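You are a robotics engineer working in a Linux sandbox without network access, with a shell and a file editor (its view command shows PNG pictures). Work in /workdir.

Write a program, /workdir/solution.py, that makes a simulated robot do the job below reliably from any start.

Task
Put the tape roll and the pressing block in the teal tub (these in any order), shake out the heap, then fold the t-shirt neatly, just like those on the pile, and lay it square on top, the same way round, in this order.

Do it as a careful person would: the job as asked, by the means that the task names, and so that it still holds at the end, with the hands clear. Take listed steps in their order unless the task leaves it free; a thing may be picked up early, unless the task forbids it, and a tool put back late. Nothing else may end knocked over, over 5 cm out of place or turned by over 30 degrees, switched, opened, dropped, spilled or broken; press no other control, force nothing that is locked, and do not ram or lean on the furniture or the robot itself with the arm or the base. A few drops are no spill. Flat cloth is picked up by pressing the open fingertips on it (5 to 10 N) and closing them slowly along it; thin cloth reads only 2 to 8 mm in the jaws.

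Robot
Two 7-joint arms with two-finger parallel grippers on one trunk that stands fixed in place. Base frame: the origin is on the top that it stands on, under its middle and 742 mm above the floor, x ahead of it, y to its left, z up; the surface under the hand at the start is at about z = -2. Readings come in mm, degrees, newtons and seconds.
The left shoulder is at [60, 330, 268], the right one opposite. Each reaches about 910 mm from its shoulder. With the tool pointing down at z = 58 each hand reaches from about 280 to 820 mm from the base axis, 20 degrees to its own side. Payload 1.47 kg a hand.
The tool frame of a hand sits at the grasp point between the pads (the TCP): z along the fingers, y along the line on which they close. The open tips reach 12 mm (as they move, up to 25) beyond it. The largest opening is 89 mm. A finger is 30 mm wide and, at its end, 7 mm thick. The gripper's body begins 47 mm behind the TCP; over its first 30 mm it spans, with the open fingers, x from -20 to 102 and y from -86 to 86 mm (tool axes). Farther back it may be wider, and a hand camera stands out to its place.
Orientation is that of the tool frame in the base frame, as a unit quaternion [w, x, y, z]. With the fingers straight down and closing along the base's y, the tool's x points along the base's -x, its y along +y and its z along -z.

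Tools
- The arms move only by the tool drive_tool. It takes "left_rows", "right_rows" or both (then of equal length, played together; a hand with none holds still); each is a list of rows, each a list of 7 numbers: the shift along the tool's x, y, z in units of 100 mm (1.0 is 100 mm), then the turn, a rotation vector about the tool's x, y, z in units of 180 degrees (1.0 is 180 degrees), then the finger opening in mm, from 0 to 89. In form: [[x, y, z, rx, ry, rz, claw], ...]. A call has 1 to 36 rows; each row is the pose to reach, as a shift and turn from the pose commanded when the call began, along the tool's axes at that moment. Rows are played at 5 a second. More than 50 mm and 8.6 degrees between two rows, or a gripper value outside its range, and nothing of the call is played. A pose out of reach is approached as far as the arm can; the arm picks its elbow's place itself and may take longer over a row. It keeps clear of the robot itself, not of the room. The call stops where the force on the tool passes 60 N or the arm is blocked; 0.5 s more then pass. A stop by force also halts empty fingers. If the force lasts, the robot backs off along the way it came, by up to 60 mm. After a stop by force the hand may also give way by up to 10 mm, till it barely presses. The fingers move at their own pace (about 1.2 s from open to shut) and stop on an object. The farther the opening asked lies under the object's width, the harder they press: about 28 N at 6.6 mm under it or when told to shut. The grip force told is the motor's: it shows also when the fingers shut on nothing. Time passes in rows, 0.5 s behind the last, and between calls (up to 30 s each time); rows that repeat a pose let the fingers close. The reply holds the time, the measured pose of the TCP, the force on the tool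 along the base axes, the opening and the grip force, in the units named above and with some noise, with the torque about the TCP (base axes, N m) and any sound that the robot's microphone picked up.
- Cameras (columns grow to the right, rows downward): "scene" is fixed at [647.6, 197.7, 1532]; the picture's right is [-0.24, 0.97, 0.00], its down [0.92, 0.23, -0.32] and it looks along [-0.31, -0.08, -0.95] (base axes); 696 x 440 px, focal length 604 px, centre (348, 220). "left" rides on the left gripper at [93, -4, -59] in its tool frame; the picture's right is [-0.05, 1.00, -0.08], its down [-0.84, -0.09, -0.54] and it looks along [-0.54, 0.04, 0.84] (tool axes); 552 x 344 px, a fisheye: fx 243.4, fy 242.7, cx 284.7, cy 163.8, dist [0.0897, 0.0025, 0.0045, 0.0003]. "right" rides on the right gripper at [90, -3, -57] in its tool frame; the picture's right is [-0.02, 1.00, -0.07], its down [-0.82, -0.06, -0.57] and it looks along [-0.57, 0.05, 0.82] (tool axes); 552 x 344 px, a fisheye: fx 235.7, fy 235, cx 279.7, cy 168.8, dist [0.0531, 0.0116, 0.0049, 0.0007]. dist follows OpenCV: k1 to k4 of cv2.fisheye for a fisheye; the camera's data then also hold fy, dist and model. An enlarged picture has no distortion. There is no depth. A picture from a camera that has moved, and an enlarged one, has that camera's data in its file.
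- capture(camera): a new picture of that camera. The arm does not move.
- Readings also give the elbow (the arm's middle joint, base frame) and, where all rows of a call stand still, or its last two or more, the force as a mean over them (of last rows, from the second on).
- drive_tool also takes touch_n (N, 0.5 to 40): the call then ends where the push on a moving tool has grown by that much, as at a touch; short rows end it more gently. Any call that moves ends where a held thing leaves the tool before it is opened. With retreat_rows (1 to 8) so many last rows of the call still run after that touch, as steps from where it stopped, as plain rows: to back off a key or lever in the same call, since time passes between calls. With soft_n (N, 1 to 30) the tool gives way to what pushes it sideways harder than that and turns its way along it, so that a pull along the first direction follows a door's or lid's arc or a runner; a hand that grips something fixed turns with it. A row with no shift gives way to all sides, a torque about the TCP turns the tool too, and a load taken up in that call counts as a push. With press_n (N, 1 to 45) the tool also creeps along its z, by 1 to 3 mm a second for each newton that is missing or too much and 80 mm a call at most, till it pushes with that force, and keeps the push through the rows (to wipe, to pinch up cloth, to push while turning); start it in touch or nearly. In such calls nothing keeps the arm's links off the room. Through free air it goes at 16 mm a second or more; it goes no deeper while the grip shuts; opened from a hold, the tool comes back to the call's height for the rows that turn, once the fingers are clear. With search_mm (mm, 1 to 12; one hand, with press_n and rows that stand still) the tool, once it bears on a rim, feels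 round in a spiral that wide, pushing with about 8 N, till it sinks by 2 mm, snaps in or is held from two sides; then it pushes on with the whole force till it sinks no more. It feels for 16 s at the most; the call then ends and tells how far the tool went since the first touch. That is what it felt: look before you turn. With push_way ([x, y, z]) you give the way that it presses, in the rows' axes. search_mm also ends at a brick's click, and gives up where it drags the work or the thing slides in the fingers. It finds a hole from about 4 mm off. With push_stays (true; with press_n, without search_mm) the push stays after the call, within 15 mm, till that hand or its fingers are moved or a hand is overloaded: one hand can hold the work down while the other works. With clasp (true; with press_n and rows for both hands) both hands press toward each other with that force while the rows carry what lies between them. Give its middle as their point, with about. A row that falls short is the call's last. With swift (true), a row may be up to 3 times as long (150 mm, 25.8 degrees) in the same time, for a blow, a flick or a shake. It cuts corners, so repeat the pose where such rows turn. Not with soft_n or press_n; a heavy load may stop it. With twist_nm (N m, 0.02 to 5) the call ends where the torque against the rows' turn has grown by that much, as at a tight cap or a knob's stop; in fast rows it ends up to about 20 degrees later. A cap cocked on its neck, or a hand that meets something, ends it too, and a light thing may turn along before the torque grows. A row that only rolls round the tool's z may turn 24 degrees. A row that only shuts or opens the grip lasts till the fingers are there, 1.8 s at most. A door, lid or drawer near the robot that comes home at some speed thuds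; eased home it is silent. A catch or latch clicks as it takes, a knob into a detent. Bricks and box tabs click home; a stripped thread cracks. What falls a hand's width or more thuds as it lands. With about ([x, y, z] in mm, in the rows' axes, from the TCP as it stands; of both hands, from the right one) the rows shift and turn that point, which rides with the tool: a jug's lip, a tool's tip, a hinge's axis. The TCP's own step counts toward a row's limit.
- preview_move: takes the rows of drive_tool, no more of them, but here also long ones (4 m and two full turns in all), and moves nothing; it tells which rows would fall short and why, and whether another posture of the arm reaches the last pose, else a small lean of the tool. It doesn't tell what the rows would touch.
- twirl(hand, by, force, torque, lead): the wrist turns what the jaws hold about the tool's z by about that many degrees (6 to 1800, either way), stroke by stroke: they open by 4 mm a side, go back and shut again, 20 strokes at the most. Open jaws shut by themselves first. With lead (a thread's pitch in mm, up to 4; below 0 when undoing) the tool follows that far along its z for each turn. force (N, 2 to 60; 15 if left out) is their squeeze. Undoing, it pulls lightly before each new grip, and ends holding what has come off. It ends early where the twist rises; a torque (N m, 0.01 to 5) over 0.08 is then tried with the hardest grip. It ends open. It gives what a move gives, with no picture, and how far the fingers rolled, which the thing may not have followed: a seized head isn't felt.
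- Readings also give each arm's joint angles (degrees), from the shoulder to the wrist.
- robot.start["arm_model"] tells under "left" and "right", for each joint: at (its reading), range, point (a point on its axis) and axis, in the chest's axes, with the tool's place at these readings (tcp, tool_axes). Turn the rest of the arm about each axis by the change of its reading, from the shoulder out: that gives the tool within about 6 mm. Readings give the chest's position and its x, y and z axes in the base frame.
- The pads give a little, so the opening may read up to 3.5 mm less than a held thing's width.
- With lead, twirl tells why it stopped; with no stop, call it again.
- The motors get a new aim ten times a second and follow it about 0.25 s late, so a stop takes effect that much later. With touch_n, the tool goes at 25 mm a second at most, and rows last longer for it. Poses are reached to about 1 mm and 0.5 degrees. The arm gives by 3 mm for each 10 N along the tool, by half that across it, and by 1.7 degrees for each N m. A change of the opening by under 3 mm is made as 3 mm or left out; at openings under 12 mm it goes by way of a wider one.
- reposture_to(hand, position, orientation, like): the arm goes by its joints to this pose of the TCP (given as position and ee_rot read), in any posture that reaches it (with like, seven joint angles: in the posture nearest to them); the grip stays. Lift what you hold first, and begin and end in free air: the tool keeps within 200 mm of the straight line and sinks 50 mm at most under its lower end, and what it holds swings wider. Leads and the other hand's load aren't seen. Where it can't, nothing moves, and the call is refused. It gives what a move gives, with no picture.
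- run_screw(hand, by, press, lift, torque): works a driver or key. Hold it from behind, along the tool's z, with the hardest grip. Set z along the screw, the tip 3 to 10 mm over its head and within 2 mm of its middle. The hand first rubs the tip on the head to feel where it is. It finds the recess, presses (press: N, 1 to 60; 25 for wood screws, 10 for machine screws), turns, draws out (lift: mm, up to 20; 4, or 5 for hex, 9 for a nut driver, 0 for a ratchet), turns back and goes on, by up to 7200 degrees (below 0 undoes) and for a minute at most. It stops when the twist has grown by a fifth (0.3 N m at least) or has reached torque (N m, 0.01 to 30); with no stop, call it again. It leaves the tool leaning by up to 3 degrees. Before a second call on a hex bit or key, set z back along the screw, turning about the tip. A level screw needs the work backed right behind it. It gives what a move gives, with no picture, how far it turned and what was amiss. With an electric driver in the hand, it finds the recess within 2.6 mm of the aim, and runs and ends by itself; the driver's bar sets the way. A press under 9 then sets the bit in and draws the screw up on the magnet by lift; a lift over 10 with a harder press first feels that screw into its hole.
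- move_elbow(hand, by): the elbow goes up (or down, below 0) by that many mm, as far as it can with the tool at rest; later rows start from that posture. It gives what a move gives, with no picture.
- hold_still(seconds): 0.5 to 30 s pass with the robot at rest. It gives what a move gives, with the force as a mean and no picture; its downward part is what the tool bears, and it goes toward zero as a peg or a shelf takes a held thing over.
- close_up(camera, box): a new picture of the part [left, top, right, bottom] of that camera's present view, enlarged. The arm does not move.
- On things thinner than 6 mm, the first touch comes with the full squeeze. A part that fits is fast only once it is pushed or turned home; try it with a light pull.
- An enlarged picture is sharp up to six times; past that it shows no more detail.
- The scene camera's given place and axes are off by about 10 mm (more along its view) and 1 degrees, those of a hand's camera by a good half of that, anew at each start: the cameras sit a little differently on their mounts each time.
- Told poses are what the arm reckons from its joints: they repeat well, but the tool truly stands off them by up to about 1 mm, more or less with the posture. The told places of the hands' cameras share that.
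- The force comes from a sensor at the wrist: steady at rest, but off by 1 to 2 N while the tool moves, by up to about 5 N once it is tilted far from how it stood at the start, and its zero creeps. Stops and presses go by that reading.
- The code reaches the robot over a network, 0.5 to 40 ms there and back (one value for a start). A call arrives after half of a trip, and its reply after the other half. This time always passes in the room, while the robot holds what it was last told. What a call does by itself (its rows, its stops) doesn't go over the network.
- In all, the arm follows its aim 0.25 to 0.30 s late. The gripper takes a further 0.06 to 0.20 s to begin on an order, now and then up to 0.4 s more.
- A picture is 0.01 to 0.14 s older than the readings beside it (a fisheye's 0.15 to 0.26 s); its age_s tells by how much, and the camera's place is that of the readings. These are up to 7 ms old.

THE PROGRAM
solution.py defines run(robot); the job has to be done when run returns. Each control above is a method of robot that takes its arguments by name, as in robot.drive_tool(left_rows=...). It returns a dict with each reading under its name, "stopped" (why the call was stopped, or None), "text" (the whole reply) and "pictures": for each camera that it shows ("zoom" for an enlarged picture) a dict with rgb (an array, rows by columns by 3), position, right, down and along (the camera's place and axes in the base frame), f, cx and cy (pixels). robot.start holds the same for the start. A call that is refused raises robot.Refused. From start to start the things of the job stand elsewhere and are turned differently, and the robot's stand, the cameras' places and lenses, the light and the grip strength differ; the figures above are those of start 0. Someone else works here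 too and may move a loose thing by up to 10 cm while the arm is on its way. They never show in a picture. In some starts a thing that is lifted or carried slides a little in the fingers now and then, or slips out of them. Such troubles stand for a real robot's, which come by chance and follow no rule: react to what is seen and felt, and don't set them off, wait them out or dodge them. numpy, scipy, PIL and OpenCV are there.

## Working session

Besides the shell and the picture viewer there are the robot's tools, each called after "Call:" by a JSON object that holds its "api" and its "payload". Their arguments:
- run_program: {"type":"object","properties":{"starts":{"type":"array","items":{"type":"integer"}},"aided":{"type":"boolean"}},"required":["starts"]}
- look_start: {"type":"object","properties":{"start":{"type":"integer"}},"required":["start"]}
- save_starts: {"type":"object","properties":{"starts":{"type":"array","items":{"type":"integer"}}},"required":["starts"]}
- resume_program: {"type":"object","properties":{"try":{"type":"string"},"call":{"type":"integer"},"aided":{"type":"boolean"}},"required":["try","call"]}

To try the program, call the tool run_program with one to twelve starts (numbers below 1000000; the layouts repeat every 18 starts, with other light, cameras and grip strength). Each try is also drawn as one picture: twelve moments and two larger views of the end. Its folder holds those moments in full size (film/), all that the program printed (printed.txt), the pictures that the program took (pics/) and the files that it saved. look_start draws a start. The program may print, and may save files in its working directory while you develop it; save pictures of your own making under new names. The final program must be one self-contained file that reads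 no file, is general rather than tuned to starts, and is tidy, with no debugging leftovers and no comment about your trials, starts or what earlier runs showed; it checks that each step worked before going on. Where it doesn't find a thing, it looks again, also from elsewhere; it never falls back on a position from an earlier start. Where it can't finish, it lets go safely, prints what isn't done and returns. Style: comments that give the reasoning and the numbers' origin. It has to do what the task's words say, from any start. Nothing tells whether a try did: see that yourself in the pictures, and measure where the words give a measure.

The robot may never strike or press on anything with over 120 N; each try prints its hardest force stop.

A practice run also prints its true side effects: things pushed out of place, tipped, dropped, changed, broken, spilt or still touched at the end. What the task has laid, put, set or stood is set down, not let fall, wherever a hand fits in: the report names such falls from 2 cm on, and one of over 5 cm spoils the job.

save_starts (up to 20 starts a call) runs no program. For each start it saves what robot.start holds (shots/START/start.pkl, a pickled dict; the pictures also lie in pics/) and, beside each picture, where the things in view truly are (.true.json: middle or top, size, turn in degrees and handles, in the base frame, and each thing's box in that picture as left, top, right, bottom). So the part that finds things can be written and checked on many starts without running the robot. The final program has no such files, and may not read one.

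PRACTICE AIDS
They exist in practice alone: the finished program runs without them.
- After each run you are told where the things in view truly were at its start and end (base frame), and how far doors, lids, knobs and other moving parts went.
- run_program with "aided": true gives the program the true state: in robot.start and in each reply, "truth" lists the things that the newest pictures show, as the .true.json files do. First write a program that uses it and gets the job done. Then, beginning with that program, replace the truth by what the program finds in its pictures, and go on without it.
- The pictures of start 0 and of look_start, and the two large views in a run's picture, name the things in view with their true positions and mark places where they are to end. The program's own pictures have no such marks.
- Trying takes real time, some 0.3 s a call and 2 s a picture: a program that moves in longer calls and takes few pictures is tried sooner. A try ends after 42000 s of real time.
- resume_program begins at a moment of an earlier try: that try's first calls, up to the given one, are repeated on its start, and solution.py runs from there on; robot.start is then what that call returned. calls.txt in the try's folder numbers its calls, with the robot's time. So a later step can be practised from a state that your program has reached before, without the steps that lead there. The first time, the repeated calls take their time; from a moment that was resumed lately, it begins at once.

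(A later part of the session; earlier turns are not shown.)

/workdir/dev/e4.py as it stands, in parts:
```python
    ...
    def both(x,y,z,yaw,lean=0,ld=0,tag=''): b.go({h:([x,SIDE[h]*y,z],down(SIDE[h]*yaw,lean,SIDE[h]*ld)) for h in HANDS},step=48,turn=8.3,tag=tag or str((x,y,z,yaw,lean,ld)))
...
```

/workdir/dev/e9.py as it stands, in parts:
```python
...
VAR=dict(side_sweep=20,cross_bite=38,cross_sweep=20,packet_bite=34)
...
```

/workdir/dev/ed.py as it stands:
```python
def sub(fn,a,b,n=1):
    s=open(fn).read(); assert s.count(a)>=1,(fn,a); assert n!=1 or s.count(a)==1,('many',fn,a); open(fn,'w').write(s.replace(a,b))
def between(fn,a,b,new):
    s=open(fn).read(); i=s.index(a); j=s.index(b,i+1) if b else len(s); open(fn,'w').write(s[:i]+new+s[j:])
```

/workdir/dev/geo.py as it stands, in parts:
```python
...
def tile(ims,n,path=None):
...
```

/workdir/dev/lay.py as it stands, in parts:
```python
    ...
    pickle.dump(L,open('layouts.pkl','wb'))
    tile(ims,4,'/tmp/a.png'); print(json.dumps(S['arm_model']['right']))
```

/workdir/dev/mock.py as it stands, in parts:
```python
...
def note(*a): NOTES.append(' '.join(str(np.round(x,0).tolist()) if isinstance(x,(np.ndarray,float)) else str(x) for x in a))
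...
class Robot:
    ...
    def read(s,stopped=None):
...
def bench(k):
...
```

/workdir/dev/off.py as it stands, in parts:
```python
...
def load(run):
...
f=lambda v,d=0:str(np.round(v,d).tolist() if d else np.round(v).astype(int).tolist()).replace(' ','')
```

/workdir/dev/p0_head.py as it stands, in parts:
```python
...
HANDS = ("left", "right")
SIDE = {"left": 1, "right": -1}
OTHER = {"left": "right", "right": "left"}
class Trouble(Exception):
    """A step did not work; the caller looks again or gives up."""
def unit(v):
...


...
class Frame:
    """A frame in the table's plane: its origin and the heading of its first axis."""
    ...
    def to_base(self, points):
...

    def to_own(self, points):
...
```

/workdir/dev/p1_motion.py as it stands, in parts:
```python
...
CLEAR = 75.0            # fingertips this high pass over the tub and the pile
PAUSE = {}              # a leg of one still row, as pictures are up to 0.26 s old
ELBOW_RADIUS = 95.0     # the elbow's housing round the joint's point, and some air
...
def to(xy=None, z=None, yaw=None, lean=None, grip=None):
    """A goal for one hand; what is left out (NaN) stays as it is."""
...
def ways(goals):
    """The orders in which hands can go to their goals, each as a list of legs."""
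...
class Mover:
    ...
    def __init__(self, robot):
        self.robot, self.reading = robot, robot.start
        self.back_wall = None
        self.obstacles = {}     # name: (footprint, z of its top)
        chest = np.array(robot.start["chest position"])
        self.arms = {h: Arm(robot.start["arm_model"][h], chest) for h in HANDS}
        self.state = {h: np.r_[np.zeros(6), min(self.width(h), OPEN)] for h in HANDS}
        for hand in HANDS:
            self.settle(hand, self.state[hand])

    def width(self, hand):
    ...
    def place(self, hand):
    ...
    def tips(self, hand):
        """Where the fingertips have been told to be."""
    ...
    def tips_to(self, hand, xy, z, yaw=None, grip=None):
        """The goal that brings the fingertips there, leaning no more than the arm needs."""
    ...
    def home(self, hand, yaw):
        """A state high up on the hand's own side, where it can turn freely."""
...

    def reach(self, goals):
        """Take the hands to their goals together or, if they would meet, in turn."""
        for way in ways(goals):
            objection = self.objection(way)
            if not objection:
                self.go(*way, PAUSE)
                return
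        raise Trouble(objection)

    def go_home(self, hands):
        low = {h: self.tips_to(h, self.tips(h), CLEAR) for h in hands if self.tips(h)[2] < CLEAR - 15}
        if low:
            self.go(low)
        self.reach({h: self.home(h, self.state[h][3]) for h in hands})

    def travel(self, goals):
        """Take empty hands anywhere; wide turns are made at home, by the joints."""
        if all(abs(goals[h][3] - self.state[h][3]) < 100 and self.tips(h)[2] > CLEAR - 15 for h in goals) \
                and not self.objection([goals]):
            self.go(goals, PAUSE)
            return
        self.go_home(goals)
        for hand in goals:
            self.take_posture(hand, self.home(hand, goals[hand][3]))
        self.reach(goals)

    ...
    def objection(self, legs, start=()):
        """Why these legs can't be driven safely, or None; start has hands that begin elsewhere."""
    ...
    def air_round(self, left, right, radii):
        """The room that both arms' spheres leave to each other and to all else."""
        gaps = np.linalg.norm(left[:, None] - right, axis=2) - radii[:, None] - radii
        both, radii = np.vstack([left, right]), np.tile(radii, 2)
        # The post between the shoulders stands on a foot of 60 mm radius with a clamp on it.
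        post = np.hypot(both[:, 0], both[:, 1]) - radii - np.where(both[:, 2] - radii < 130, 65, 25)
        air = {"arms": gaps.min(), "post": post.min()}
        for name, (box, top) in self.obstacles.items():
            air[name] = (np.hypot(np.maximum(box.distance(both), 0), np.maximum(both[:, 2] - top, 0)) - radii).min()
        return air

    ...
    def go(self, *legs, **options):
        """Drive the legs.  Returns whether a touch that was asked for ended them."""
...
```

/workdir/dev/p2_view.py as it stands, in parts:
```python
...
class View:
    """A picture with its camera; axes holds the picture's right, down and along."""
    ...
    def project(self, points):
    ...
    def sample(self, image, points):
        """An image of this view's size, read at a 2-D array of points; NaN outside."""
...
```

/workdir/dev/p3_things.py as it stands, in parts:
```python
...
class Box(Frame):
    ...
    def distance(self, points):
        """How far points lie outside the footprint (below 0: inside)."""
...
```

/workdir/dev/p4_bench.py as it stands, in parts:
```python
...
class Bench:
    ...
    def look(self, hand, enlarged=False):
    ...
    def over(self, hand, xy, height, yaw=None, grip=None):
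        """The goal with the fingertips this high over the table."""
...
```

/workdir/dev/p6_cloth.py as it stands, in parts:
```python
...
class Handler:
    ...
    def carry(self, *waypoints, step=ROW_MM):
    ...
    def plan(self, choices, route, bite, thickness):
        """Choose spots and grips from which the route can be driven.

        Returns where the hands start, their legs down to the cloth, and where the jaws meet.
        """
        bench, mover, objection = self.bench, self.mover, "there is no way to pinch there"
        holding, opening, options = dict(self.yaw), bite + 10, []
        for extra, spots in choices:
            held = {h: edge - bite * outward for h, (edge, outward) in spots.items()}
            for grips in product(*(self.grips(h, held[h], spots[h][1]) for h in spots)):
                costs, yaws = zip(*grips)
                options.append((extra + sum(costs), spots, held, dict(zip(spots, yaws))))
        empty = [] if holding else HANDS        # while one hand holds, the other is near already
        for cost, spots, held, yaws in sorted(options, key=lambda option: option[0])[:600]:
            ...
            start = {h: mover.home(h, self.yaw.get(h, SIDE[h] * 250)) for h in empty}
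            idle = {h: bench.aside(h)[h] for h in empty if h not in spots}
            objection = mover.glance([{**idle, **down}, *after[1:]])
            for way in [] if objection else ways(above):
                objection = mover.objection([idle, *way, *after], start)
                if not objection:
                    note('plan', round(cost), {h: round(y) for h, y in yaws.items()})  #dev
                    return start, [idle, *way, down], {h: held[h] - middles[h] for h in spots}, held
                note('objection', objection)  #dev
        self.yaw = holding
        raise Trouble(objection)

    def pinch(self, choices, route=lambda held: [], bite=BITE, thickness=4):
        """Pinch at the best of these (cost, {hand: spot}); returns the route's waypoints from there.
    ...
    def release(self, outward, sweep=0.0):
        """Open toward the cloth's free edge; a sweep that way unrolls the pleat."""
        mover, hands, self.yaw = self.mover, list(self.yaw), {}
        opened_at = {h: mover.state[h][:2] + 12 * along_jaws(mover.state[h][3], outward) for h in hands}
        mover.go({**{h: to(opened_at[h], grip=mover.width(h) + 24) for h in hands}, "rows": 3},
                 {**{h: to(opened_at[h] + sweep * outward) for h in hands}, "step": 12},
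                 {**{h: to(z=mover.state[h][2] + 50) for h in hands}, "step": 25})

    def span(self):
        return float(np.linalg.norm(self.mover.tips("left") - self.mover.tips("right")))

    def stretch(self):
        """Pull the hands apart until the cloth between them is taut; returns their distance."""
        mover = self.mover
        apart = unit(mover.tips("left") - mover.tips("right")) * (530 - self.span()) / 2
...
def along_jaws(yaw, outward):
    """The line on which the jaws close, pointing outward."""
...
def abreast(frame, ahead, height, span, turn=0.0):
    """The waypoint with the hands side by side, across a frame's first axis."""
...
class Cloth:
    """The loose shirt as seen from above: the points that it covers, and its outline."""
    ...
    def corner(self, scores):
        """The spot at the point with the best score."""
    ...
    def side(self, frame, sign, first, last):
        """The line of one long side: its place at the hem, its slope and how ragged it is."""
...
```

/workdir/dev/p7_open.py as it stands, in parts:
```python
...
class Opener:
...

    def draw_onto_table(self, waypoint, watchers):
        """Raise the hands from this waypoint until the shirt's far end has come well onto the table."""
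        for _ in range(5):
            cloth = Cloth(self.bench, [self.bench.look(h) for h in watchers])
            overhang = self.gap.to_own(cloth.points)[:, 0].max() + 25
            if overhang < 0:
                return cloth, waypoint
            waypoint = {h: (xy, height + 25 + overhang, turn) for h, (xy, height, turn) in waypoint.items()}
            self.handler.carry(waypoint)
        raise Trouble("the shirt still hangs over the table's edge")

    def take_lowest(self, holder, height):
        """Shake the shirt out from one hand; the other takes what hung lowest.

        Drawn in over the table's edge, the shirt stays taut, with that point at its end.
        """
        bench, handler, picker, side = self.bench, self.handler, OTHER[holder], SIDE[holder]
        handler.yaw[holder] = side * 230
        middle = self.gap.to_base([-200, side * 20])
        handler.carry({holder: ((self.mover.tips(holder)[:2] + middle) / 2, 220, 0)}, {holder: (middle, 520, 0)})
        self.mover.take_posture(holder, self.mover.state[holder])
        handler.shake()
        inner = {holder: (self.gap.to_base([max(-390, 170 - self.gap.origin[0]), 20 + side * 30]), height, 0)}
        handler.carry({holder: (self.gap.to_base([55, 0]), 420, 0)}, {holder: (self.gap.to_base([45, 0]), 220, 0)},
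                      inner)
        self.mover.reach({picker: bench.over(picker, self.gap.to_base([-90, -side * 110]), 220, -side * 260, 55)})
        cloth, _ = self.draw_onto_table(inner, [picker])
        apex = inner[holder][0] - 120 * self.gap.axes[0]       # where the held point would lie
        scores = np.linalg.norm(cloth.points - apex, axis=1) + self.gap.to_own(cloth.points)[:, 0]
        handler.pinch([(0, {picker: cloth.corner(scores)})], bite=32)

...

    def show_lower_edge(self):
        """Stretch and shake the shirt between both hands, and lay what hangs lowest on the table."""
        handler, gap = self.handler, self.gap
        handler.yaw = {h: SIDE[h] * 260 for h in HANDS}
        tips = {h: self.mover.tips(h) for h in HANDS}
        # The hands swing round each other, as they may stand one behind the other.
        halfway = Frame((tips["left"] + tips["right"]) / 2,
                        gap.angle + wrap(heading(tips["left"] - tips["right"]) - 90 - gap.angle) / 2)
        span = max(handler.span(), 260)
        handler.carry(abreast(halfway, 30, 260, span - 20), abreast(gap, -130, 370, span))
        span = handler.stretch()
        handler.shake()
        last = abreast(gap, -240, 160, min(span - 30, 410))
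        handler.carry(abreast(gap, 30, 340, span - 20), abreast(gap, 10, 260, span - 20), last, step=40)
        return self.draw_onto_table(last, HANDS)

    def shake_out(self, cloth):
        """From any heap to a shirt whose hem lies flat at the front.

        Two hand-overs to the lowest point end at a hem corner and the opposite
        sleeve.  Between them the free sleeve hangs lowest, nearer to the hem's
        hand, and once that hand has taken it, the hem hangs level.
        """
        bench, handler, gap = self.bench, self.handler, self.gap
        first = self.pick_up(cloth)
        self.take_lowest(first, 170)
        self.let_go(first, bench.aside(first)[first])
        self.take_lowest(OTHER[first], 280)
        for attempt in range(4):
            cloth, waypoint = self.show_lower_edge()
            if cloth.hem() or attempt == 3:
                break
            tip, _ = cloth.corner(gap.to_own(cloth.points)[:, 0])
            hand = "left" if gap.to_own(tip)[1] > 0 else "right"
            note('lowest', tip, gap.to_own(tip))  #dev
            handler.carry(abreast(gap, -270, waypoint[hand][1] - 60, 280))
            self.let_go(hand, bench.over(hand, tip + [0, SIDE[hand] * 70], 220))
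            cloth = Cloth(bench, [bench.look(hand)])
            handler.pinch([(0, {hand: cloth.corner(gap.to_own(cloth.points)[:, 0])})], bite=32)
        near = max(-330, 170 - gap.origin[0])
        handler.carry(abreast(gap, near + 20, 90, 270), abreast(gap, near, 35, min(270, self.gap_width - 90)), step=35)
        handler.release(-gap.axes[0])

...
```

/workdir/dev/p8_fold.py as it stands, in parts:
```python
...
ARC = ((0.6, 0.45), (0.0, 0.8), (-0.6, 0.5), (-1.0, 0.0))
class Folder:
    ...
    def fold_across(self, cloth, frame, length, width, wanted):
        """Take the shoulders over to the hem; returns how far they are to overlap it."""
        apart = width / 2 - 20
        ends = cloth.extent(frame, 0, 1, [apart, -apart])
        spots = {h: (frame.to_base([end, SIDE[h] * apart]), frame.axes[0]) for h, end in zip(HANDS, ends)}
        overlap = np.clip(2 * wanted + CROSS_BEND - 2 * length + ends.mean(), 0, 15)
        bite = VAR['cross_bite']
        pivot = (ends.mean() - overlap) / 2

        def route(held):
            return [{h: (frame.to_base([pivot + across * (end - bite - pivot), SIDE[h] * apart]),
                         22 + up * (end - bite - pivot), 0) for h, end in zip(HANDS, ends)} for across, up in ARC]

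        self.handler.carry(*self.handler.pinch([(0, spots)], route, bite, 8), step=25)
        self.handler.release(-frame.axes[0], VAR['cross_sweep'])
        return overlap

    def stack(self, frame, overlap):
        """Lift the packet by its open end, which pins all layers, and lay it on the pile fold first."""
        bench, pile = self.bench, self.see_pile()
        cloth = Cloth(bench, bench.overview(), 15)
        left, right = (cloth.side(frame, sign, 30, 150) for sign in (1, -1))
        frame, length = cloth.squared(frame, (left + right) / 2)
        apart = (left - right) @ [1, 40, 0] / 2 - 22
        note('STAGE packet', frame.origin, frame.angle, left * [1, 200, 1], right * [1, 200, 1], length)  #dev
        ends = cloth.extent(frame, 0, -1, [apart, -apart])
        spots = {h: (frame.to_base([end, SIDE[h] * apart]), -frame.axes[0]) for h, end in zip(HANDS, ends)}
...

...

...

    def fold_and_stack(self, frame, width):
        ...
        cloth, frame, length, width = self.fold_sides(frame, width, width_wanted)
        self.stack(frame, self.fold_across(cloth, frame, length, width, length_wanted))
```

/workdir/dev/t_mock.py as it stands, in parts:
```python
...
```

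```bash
                        [0, -knuckle, -60, 30], [0, 0, -115, 50], [0, 0, -180, 48],
                        [95, 0, -62, 26], [65, 0, -115, 24]], float)
    return tcp + spheres[:, :3] @ tool.T, spheres[:, 3]


class Arm:''')
open('p1_motion.py','w').write(s)
s=open('mock.py').read()
s=s.replace("b.table=Frame(L[k][0],L[k][1]); T","T").replace("b.mover=Mover(r,Frame(b.table.to_base([-780,0]),b.table.angle)); b.plane=grid(b.table,(-520,30),(-560,520),2);","b.mover=Mover(r); b.set_table(Frame([620,0],0));")
s=s.replace("{1:79,5:-73}","{1:79,5:-73,10:-15}").replace("    return b","    b.set_table(Frame(L[k][0],L[k][1])); b.top=b.pile; b.pile=Box(b.top.to_base([-3,-3]),b.top.angle,(222,192),46); b.keep_clear()\n    return b")
open('mock.py','w').write(s)
E
cat > t_mock.py <<'E'
import mock
from mock import *
import traceback
RealCloth=Cloth
def poly_cloth(b,P):
    own=(b.table.to_own(P)-[-570,-560])/2; m=np.zeros(b.plane.shape[:2],np.uint8); cv2.fillPoly(m,[own[:,::-1].round().astype(np.int32)],1)
    b.cloth=lambda *a:m>0
    return RealCloth(b,None)
def circle(c,r): return c+r*towards(np.arange(0,360,20)).T
def rect(F,x0,x1,w): return F.to_base([[x0,w/2],[x1,w/2],[x1,-w/2],[x0,-w/2]])
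ONLY=os.environ.get('ONLY')
for k in map(int,sys.argv[1:]):
    t0=time.time(); NOTES.clear(); b=bench(k); hd=Handler(b); op=Opener(b,hd); fo=Folder(b,hd); rng=np.random.default_rng(k); Q=[]
    mock.Cloth=lambda *a:poly_cloth(b,Q.pop(0)); mock.measure_pile=lambda *a:b.top
    G,P,O=op.gap,op.place,shirt_outline()
    def step(name,fn):
        if ONLY and name not in ONLY: return
        try: b.overview(); fn()
        except Trouble as e:
            print('  TROUBLE',name,str(e).replace('array','').replace('.','').replace('  ',' '),[f.name for f in traceback.extract_tb(e.__traceback__)][2:])
            try: op.put_down()
            except Trouble as e: print('  PUT DOWN',e)
    Q[:]=[circle(G.to_base([-220,0])+rng.normal(0,20,2),50),circle(G.to_base([-110,0])+rng.normal(0,10,2),50)]+[circle(G.to_base([-100,80*(-1)**k]),50)]*2+[rect(G,-250,-40,312)]
    step('shake',lambda:op.shake_out(poly_cloth(b,circle(b.table.to_base([-260,-50]),110))))
    step('flat',lambda:op.lay_flat(poly_cloth(b,G.to_base([[-40,156],[-40,-156],[-200,-156],[-300,0],[-200,156]])).hem()))
    step('over',lambda:op.turn_over(poly_cloth(b,P.to_base(O)).hem()))
    A=Frame(G.to_base([-190,0]),G.angle-90); e=max(-130,70-op.gap_width/2)-26
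    step('again',lambda:op.lay_flat((Frame(A.to_base([e,0]),A.angle),312)))
    Q[:]=[P.to_base(O),P.to_base(np.minimum(O,[999,88])),P.to_base(np.clip(O,[0,-88],[999,88]))]
    step('sides',lambda:fo.fold_sides(P,312,176))
    step('cross',lambda:fo.fold_across(poly_cloth(b,P.to_base(np.clip(O,[0,-88],[999,88]))),P,430,176,206))
    Q[:]=[rect(P,-5,195,180)]
    step('stack',lambda:fo.stack(P,0))
    ob=[n for n in NOTES if n.startswith('obj')]
    print(k,f'cpu {time.time()-t0:.0f} t {b.robot.t:.0f} cloth {b.robot.tc:.0f}',P.origin,P.angle,len(ob),' '.join(n[5:].replace("'left': ",'').replace("'right': ",'').replace(' ','') for n in NOTES if n.startswith('plan')),flush=True)
E
./build.sh e9.py; (timeout 500 python3 t_mock.py 0 2 6 > /tmp/o1 2>&1 & timeout 500 python3 t_mock.py 1 5 10 >/tmp/o2 2>&1; wait); cat /tmp/o1 /tmp/o2
```

```text
  TROUBLE shake arms too close at [([325, -77, 30, 46]), ([ 170, -82, 191, -230])] ['shake_out', 'let_go', 'go']
  PUT DOWN arms too close at [array([325., -77.,  30.,  46.]), array([ 170.,  -82.,  191., -230.])]
  TROUBLE flat post too close at [([139, 148, 29, 254]), ([ 60, -119,  29, -106])] ['lay_flat', 'release', 'go']
  TROUBLE sides post too close at [([109, -73, 60,  4]), ([ 392, -136,  72, -216])] ['fold_sides', 'fold_side', 'pinch', 'plan']
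  TROUBLE cross post too close at [([137, 73, 43, 254]), ([ 101, -63,  43, -266])] ['fold_across', 'release', 'go']
0 cpu 27 t 193 cloth 104 [110.  10.] -16.0 866 3{-209} 260{46} 9{268,-92} 18{264,-106} 98{178,-152} 7{164,-196} 41{254,-266} 90{254,-256}
  TROUBLE shake arms too close at [([168, 33, 191, 230]), ([ 304, -22,  30, -275])] ['shake_out', 'let_go', 'go']
  TROUBLE cross post too close at [([107, 61, 43, 264]), ([ 116, -77,  43, -266])] ['fold_across', 'release', 'go']
2 cpu 4 t 191 cloth 96 [100. -10.] 4.0 33 2{191} 1{-275} 9{93,-267} 174{94,-126} 7{183,-177} 37{-176,184} 22{184,-176} 12{264,-266} 41{254,-266}
6 cpu 4 t 231 cloth 133 [170.  20.] -16.0 3 1{210} 1{-279} 1{274} 1{266} 9{266,-94} 7{254,-106} 18{176,-174} 7{164,-196} 22{164,-196} 12{254,-276} 41{254,-266}
  TROUBLE flat post too close at [([206, 141, 29, 242]), ([ 73, -106,  29, -118])] ['lay_flat', 'release', 'go']
  TROUBLE cross arms too close at [([203, 56, 43, 262]), ([ 141, -59,  43, -138])] ['fold_across', 'release', 'go']
  PUT DOWN arms too close at [array([211.,  55.,  43., 262.]), array([ 146.,  -65.,   71., -138.])]
  TROUBLE stack arms too close at [([185, 57, 42, 92]), ([146, -42, 42, -8])] ['stack', 'pinch', 'plan']
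1 cpu 16 t 218 cloth 137 [150.  10.] -28.0 261 1{209} 1{-274} 1{261} 1{-268} 9{272,-88} 7{242,-118} 260{152,-138} 7{152,-208} 7{152,-208} 86{262,-138}
  TROUBLE shake arms too close at [([ 340, -128,  30,  81]), ([ 170, -97, 191, -230])] ['shake_out', 'let_go', 'go']
  PUT DOWN arms too close at [array([ 340., -128.,   30.,   81.]), array([ 212., -112.,  202., -230.])]
  TROUBLE flat post too close at [([193, 147, 29, 246]), ([ 78, -109,  29, -114])] ['lay_flat', 'release', 'go']
  TROUBLE again post too close at [([185, 151, 29, 66]), ([ 69, -112,  29, -264])] ['lay_flat', 'release', 'go']
  TROUBLE sides tub too close at [([ 82, -119,  30, 126]), ([ 322, -287,  30, -34])] ['fold_sides', 'fold_side', 'pinch', 'plan']
  TROUBLE cross arms too close at [([181, 69, 43, 266]), ([ 126, -50,  43, -134])] ['fold_across', 'release', 'go']
  PUT DOWN arms too close at [array([189.,  68.,  43., 266.]), array([ 132.,  -55.,   71., -134.])]
  TROUBLE stack arms too close at [([163, 62, 42, 116]), ([ 125, -33,  42, -174])] ['stack', 'pinch', 'plan']
5 cpu 19 t 173 cloth 100 [130.  20.] -24.0 493 0{-207} 8{81} 9{266,-94} 7{246,-114} 98{176,-154} 7{156,-204} 87{266,-134}
  TROUBLE shake arms too close at [([177, -37, 191, 230]), ([ 265, -115,  30, -278])] ['shake_out', 'let_go', 'go']
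  PUT DOWN arms too close at [array([177., -37., 191., 230.]), array([ 265., -115.,   99., -278.])]
  TROUBLE flat arms too close at [([177, -37, 191, 230]), ([ 265, -115,  99, -278])] ['travel', 'go_home', 'go']
  PUT DOWN arms too close at [array([177., -37., 191., 230.]), array([ 265., -115.,   99., -278.])]
  TROUBLE over arms too close at [([177, -37, 191, 230]), ([ 265, -115,  99, -278])] ['travel', 'go_home', 'go']
  PUT DOWN arms too close at [array([177., -37., 191., 230.]), array([ 265., -115.,   99., -278.])]
  TROUBLE again arms too close at [([177, -37, 191, 230]), ([ 265, -115,  99, -278])] ['travel', 'go_home', 'go']
  PUT DOWN arms too close at [array([177., -37., 191., 230.]), array([ 265., -115.,   99., -278.])]
  TROUBLE sides arms too close at [([177, -37, 191, 230]), ([ 265, -115,  99, -278])] ['travel', 'go_home', 'go']
  PUT DOWN arms too close at [array([177., -37., 191., 230.]), array([ 265., -115.,   99., -278.])]
  TROUBLE cross arms too close at [([177, -37, 191, 230]), ([ 265, -115,  99, -278])] ['travel', 'go_home', 'go']
  PUT DOWN arms too close at [array([177., -37., 191., 230.]), array([ 265., -115.,   99., -278.])]
  TROUBLE stack arms too close at [([177, -37, 191, 230]), ([ 265, -115,  99, -278])] ['travel', 'go_home', 'go']
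  PUT DOWN arms too close at [array([177., -37., 191., 230.]), array([ 265., -115.,   99., -278.])]
10 cpu 1 t 31 cloth 22 [100.   0.] -12.0 0 0{230} 1{-278}
```

```bash
cd /workdir/dev; python3 - <<'E'
from off import *
ims=[]
for run,sel in (('010_start28',None),('012_start46',None)):
    D=load(run); c=[]
    for p in D['pics']+[dict(pic=D['start']['pictures']['scene'],n=0,cam='scene')]:
        v=View(p['pic']); u=v.project([[0,0,0],[0,0,170]]); h,w=v.rgb.shape[:2]
        if (u>25).all() and (u<[w-25,h-15]).all(): c.append((np.linalg.norm(v.position)/v.focal[0],p['n'],p['cam'],v))
    c.sort(key=lambda a:a[0]); last=[]
    for d,n,cam,v in c:
        if any(np.linalg.norm(v.position-q)<120 for q in last) or len(last)>=3: continue
        last.append(v.position); a=unit(v.position[:2]); r=np.array([-a[1],a[0],0])
        U,Z=np.meshgrid(np.arange(-170,170,1.),np.arange(380,-90,-1.)); im=np.nan_to_num(v.sample(v.rgb,U[...,None]*r+Z[...,None]*[0,0,1]))
        im=(255*(im/255)**0.6).astype(np.uint8)
        for z in range(0,380,50):
            for u in (-100,-50,0,50,100): cv2.circle(im,(170+u,380-z),1,(255,0,0),-1)
        cv2.putText(im,f(v.position),(3,14),0,.5,(255,255,0)); ims.append(im)
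tile(ims,3,'/tmp/a.png')
print(D['start']['arm_model']['right']['range'])
E
```

```text
[[-175.0, 175.0], [-116.0, 118.0], [-175.0, 175.0], [-3.0, 181.0], [-175.0, 175.0], [-95.0, 178.0], [-175.0, 175.0]]
```

View /tmp/a.png

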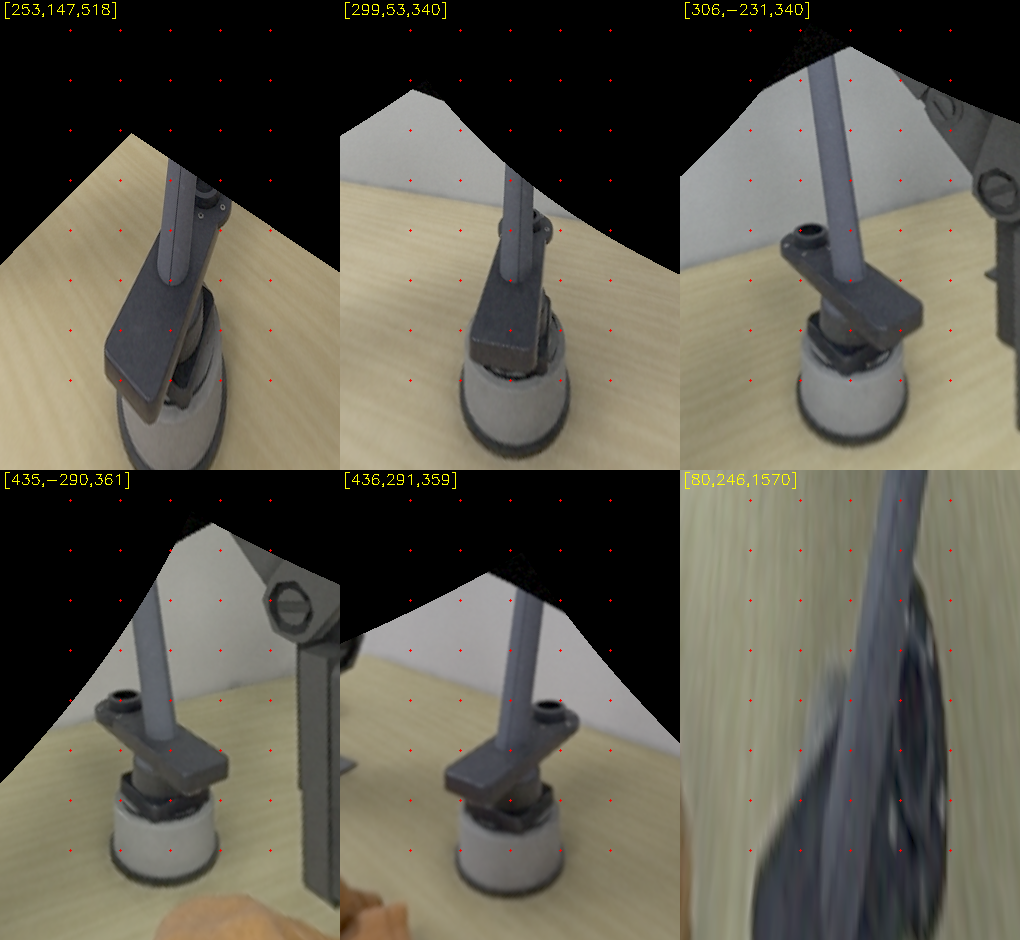

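```bash
cd /workdir/dev; python3 - <<'E'
from ed import *
def cut(fn,a,b,new):
    s=open(fn).read(); i=s.index(a); j=s.index(b,i); open(fn,'w').write(s[:i]+new+s[j:])
open('ed.py','a').write('''def cut(fn,a,b,new):
    s=open(fn).read(); i=s.index(a); j=s.index(b,i); open(fn,'w').write(s[:i]+new+s[j:])
''')
cut('p1_motion.py','        # The post between','        return air','''        # The post between the shoulders: a round foot, a plate on that and a thin pole.
        off_axis = np.hypot(both[:, 0], both[:, 1])
        things = {"post's foot": (off_axis - 56, 65), "post": (off_axis - 15, np.inf),
                  "post's plate": (np.linalg.norm(np.maximum(np.abs(both[:, :2]) - [74, 29], 0), axis=1), 115),
                  **{name: (box.distance(both), top) for name, (box, top) in self.obstacles.items()}}
        air = {"arms": gaps.min()}
        for name, (outside, top) in things.items():
            air[name] = (np.hypot(np.maximum(outside, 0), np.maximum(both[:, 2] - top, 0)) - radii).min()
''')
cut('p1_motion.py','    def reach(self','    def travel','''    def reach(self, goals):
        """Take the hands to their goals: together, in turn, or after a step to their own sides."""
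        objections = []
        for outward, up in ((0, 0), (70, 0), (40, 70), (140, 30)):
            detour = {h: self.tips_to(h, self.tips(h) + [0, SIDE[h] * outward, 0], max(self.tips(h)[2] + up, CLEAR))
                      for h in goals if outward or self.tips(h)[2] < CLEAR - 15}
            for way in ways(goals):
                legs = [part for leg in way for part in ({h: detour[h] for h in leg if h in detour}, leg) if part]
                objections.append(self.objection(legs))
                if not objections[-1]:
                    self.go(*legs, PAUSE)
                    return
        raise Trouble(objections[0])

    def go_home(self, hands):
        self.reach({h: self.home(h, self.state[h][3]) for h in hands})

''')
cut('p6_cloth.py','        mover, hands, self.yaw = self.mover','    def span','''        mover, hands, self.yaw = self.mover, list(self.yaw), {}
        for share in (1.0, 0.5, 0.0):       # less of it where there is no room
            opened_at = {h: mover.state[h][:2] + share * 12 * along_jaws(mover.state[h][3], outward) for h in hands}
            legs = [{**{h: to(opened_at[h], grip=mover.width(h) + 12 + 12 * share) for h in hands}, "rows": 3},
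                    {**{h: to(opened_at[h] + share * sweep * outward) for h in hands}, "step": 12},
                    {**{h: to(z=mover.state[h][2] + 50) for h in hands}, "step": 25}]
            if not mover.objection(legs):
                break
        if share < 1: note('plan share', share)  #dev
        mover.go(*legs)

''')
sub('p6_cloth.py','''bench, mover, objection = self.bench, self.mover, "there is no way to pinch there"''','''bench, mover, objections = self.bench, self.mover, []''')
sub('p6_cloth.py','''                note('objection', objection)  #dev
        self.yaw = holding
        raise Trouble(objection)''','''                note('objection', objection)  #dev
            objections.append(objection)
        self.yaw = holding
        raise Trouble(f"there is no way to pinch there: {objections[:1]}")''')
cut('p7_open.py','    def draw_onto_table','    def take_lowest','''    def draw_onto_table(self, waypoint, watchers, nearest):
        """Draw the hands in, to x = nearest, and then up, until the shirt's far end lies on the table."""
        for _ in range(7):
            cloth = Cloth(self.bench, [self.bench.look(h) for h in watchers])
            overhang = self.gap.to_own(cloth.points)[:, 0].max() + 20
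            if overhang < 0:
                return cloth
            back = np.clip(min(xy[0] for xy, _, _ in waypoint.values()) - nearest, 0, 15 + 1.5 * overhang)
            waypoint = {h: (xy - back * self.gap.axes[0], height + 15 + 1.5 * overhang - back, turn)
                        for h, (xy, height, turn) in waypoint.items()}
            self.handler.carry(waypoint)
        raise Trouble("the shirt still hangs over the table's edge")

''')
cut('p7_open.py','        inner = {holder','    def show_lower','''        inner = {holder: (self.gap.to_base([-290, 20 + side * 50]), height, 0)}
        handler.carry({holder: (self.gap.to_base([55, 0]), 420, 0)}, {holder: (self.gap.to_base([45, 0]), 220, 0)},
                      inner)
        self.mover.reach({picker: bench.over(picker, self.gap.to_base([-70, -side * 90]), 200, -side * 260, 55)})
        cloth = self.draw_onto_table(inner, [picker], 180)
        apex = self.mover.tips(holder)[:2] - 400 * self.gap.axes[0]
        handler.pinch([(0, {picker: cloth.corner(np.linalg.norm(cloth.points - apex, axis=1))})], bite=32)

    def let_go(self, hand, goal):
        del self.handler.yaw[hand]
        self.mover.go({hand: to(grip=55)})
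        self.mover.reach({hand: goal})

''')
sub('p7_open.py','self.draw_onto_table(last, HANDS)','self.draw_onto_table(last, HANDS, 240)')
sub('p7_open.py','cloth, waypoint = self.show','cloth = self.show')
sub('p7_open.py','abreast(gap, -270, waypoint[hand][1] - 60, 280)','abreast(gap, -270, self.mover.tips(hand)[2] - 70, 280)')
sub('p7_open.py','take_lowest(first, 170)','take_lowest(first, 140)')
sub('p7_open.py','take_lowest(OTHER[first], 280)','take_lowest(OTHER[first], 250)')
cut('p8_fold.py','        pivot = (ends.mean()','    def stack','''        pivot = (ends.mean() - overlap) / 2
        # First the strip is drawn away from the robot, where two hands have room side by side.
        ahead = Frame(frame.to_base([np.clip(215 - frame.origin[0], 0, 110), 0]), frame.angle)

        def route(held):
            return [{h: (ahead.to_base([pivot + across * (end - bite - pivot), SIDE[h] * apart]),
                         22 + up * (end - bite - pivot), 0) for h, end in zip(HANDS, ends)}
                    for across, up in ((0.98, 0.1), *ARC)]

        self.handler.carry(*self.handler.pinch([(0, spots)], route, bite, 8), step=25)
        self.handler.release(-frame.axes[0], VAR['cross_sweep'])
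        return ahead, overlap

''')
sub('p8_fold.py','self.stack(frame, self.fold_across(','self.stack(*self.fold_across(')
sub('t_mock.py','''    Q[:]=[rect(P,-5''','''    P=Frame(P.to_base([np.clip(215-P.origin[0],0,110),0]),P.angle); Q[:]=[rect(P,-5''')
sub('t_mock.py',"P.origin,P.angle,len","op.place.origin,P.angle,len")
E
cat > mk.sh <<'E'
#!/bin/bash
cd /workdir/dev; ./build.sh ${E:-e9.py}; (timeout 560 python3 t_mock.py $1 > /tmp/o1 2>&1 & timeout 560 python3 t_mock.py $2 >/tmp/o2 2>&1; wait); cat /tmp/o1 /tmp/o2 | cut -c1-240
E
chmod +x mk.sh; ./mk.sh "0 2 3 4 6 7 8 9 11" "1 5 10 12 13 14 15 16 17"
```

```text
  TROUBLE shake there is no way to pinch there: ['arms too close at [([325, -77, 30, 276]), ([ 234, -104, 161, -230])]'] ['shake_out', 'take_lowest', 'pinch', 'plan']
0 cpu 5 t 178 cloth 84 [110.  10.] -16.0 60 3{-209} 9{268,-92} share0.0 18{264,-106} 98{178,-152} 7{164,-196} 22{164,-196} 2{254,-286} 12{254,-276}
  TROUBLE shake arms too close at [([207, 56, 161, 230]), ([ 304, -22,  30, -275])] ['shake_out', 'let_go', 'go']
2 cpu 4 t 179 cloth 85 [100. -10.] 4.0 33 2{191} 1{-275} 9{93,-267} share0.0 174{94,-126} 7{183,-177} share0.0 37{-176,184} 22{184,-176} 2{274,-266} 2{274,-266}
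  TROUBLE sides pile too close at [([209, 135, 30, 160]), ([ 516, 113,  30, -210])] ['fold_sides', 'fold_side', 'pinch', 'go']
3 cpu 4 t 206 cloth 124 [140.  10.] -20.0 27 3{168} 2{-290} 1{273} 1{-279} 9{267,-93} share0.0 7{250,-110} 48{177,-163} share0.0 16{160,-210} 12{250,-280} 12{250,-280}
  TROUBLE shake there is no way to pinch there: ['arms too close at [([ 373, -104,  30, 276]), ([ 274, -130, 161, -230])]'] ['shake_out', 'take_lowest', 'pinch', 'plan']
  TROUBLE stack back wall too close at [([259, 299, 125, 296]), ([ 317, 179, 125, -244])] ['stack', 'release', 'go']
4 cpu 3 t 183 cloth 96 [130. -20.] -4.0 0 0{-190} 2{266,-274} share0.0 18{266,-104} 7{176,-184} share0.0 32{176,-194} 7{177,-183} 2{266,-274} 2{265,-275} share0.0
  TROUBLE shake there is no way to pinch there: ['arms too close at [([326, -18, 161, 230]), ([ 450, -62, 100, -279])]'] ['shake_out', 'take_lowest', 'pinch', 'plan']
6 cpu 4 t 181 cloth 85 [170.  20.] -16.0 35 1{210} 9{266,-94} 7{254,-106} 18{176,-174} 7{164,-196} 22{164,-196} 2{254,-286} 12{254,-276}
  TROUBLE shake there is no way to pinch there: ['arms too close at [([255, -7, 161, 230]), ([ 342, -75,  30, -278])]'] ['shake_out', 'take_lowest', 'pinch', 'plan']
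7 cpu 3 t 179 cloth 85 [120.   0.] -8.0 3 0{231} 9{269,-91} 19{272,-98} 18{179,-171} 7{-188,172} 7{172,-188} 2{262,-278} 2{262,-278}
  TROUBLE shake there is no way to pinch there: ['arms too close at [([394, -82, 30, 278]), ([ 322, -97, 161, -230])]'] ['shake_out', 'take_lowest', 'pinch', 'plan']
8 cpu 3 t 181 cloth 87 [150.  20.] -12.0 3 2{-152} 9{274,-86} 8{258,-102} 18{184,-166} 16{168,-202} 37{168,-192} 2{258,-282} 2{258,-282}
  TROUBLE shake there is no way to pinch there: ['arms too close at [([364, -5, 30, 280]), ([ 273, -51, 161, -230])]'] ['shake_out', 'take_lowest', 'pinch', 'plan']
  TROUBLE sides pile too close at [([438, 225, 30, 180]), ([ 142, 141,  30, -180])] ['fold_sides', 'fold_side', 'pinch', 'go']
9 cpu 3 t 159 cloth 74 [120.   0.] 0.0 24 1{-170} 2{274,-266} 184{100,-130} 7{184,-176} 7{-180,180} 2{270,-270} 2{270,-270}
  TROUBLE shake there is no way to pinch there: ['arms too close at [([326, -66, 30, 275]), ([ 234, -118, 161, -230])]'] ['shake_out', 'take_lowest', 'pinch', 'plan']
11 cpu 5 t 176 cloth 83 [120.  10.] -20.0 60 0{-252} 8{264,-96} share0.0 7{250,-110} 98{174,-156} share0.0 37{160,-200} 37{160,-200} 12{250,-280} 12{250,-280}
  TROUBLE shake there is no way to pinch there: ['arms too close at [([298, -9, 161, 230]), ([ 417, -63, 100, -274])]'] ['shake_out', 'take_lowest', 'pinch', 'plan']
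  TROUBLE stack there is no way to pinch there: ['arms too close at [([245, 38, 42, 242]), ([ 181, -83,  42, -118])]'] ['stack', 'pinch', 'plan']
1 cpu 19 t 158 cloth 74 [150.  10.] -28.0 363 1{209} 9{272,-88} 7{242,-118} 260{152,-138} 7{152,-208} 7{152,-208} 42{242,-278}
  TROUBLE shake there is no way to pinch there: ['arms too close at [([ 361, -124,  30, 273]), ([ 266, -125, 161, -230])]'] ['shake_out', 'take_lowest', 'pinch', 'plan']
  TROUBLE stack there is no way to pinch there: ['arms too close at [([240, 46, 42, 246]), ([ 185, -80,  42, -114])]'] ['stack', 'pinch', 'plan']
5 cpu 18 t 158 cloth 74 [130.  20.] -24.0 369 0{-207} 9{266,-94} share0.0 7{246,-114} 98{176,-154} share0.0 7{156,-204} 52{156,-204} 12{246,-284}
  TROUBLE shake arms too close at [([207, -20, 161, 230]), ([ 264, -119,  30, -293])] ['shake_out', 'let_go', 'go']
  TROUBLE flat there is no way to pinch there: ["a wrist can't turn that far"] ['lay_flat', 'take_hem', 'pinch', 'plan']
  TROUBLE over there is no way to pinch there: ['pile too close at [([138, 130, 30, 268]), ([ 80, -135,  30, -102])]'] ['turn_over', 'take_hem', 'pinch', 'plan']
  TROUBLE again there is no way to pinch there: ["a wrist can't turn that far"] ['lay_flat', 'take_hem', 'pinch', 'plan']
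10 cpu 5 t 129 cloth 53 [100.   0.] -12.0 0 0{230} 2{-293} 7{-192,168} 62{168,-202} 2{258,-282} 41{258,-262}
  TROUBLE shake there is no way to pinch there: ['arms too close at [([296, 19, 161, 230]), ([ 387, -27,  30, -273])]'] ['shake_out', 'take_lowest', 'pinch', 'plan']
12 cpu 3 t 180 cloth 84 [140.   0.] 0.0 0 2{191} 2{273,-267} 9{270,-90} 7{183,-177} 32{-180,170} 22{179,-181} 2{270,-270} 2{270,-270} share0.0
  TROUBLE shake there is no way to pinch there: ['arms too close at [([471, -70, 124, 265]), ([ 316, -78, 161, -230])]'] ['shake_out', 'take_lowest', 'pinch', 'plan']
  TROUBLE sides side wall too close at [([139, 150, 99, 86]), ([ 120, -126,  98, -274])] ['travel', 'go_home', 'reach']
  PUT DOWN side wall too close at [array([139., 150.,  99.,  86.]), array([ 120., -126.,   98., -274.])]
  TROUBLE cross side wall too close at [([139, 150, 99, 86]), ([ 120, -126,  98, -274])] ['travel', 'go_home', 'reach']
  PUT DOWN side wall too close at [array([139., 150.,  99.,  86.]), array([ 120., -126.,   98., -274.])]
  TROUBLE stack side wall too close at [([139, 150, 99, 86]), ([ 120, -126,  98, -274])] ['travel', 'go_home', 'reach']
  PUT DOWN side wall too close at [array([139., 150.,  99.,  86.]), array([ 120., -126.,   98., -274.])]
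13 cpu 3 t 98 cloth 57 [140.  10.] -4.0 27 1{-229} 2{276,-264} 19{276,-94} 7{186,-174}
14 cpu 3 t 225 cloth 132 [100. -10.] -4.0 3 3{169} 1{-278} 1{275} 1{275} 9{268,-92} share0.0 9{266,-94} 18{178,-172} share0.0 52{-184,176} 37{176,-184} 2{266,-274} 2{266,-274}
  TROUBLE shake there is no way to pinch there: ['arms too close at [([369,  4, 30, 278]), ([ 292, -22, 161, -230])]'] ['shake_out', 'take_lowest', 'pinch', 'plan']
  TROUBLE sides side wall too close at [([136, 124, 116, 102]), ([ 191, -160, 116, -258])] ['travel', 'go_home', 'reach']
  PUT DOWN side wall too close at [array([136., 124., 116., 102.]), array([ 191., -160.,  116., -258.])]
  TROUBLE cross side wall too close at [([136, 124, 116, 102]), ([ 191, -160, 116, -258])] ['travel', 'go_home', 'reach']
  PUT DOWN side wall too close at [array([136., 124., 116., 102.]), array([ 191., -160.,  116., -258.])]
  TROUBLE stack side wall too close at [([136, 124, 116, 102]), ([ 191, -160, 116, -258])] ['travel', 'go_home', 'reach']
  PUT DOWN side wall too close at [array([136., 124., 116., 102.]), array([ 191., -160.,  116., -258.])]
15 cpu 2 t 99 cloth 56 [140. -20.] 12.0 9 -1{-270} 8{96,-264} 88{262,-98} 7{186,-174}
  TROUBLE shake there is no way to pinch there: ['arms too close at [([334,  5, 30, 280]), ([ 240, -48, 161, -230])]'] ['shake_out', 'take_lowest', 'pinch', 'plan']
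16 cpu 4 t 180 cloth 85 [110.   0.] 0.0 24 1{-170} 2{274,-266} 184{100,-130} 7{184,-176} 7{-180,180} 22{180,-180} 2{270,-270} 2{270,-270}
  TROUBLE shake there is no way to pinch there: ['arms too close at [([450, -64, 100, 280]), ([ 318, -107, 161, -230])]'] ['shake_out', 'take_lowest', 'pinch', 'plan']
17 cpu 3 t 179 cloth 85 [160.  20.] -16.0 36 -1{-211} 9{270,-90} share0.0 7{254,-106} 18{180,-170} share0.0 7{164,-196} 7{164,-196} 2{254,-286} 12{254,-276}
```

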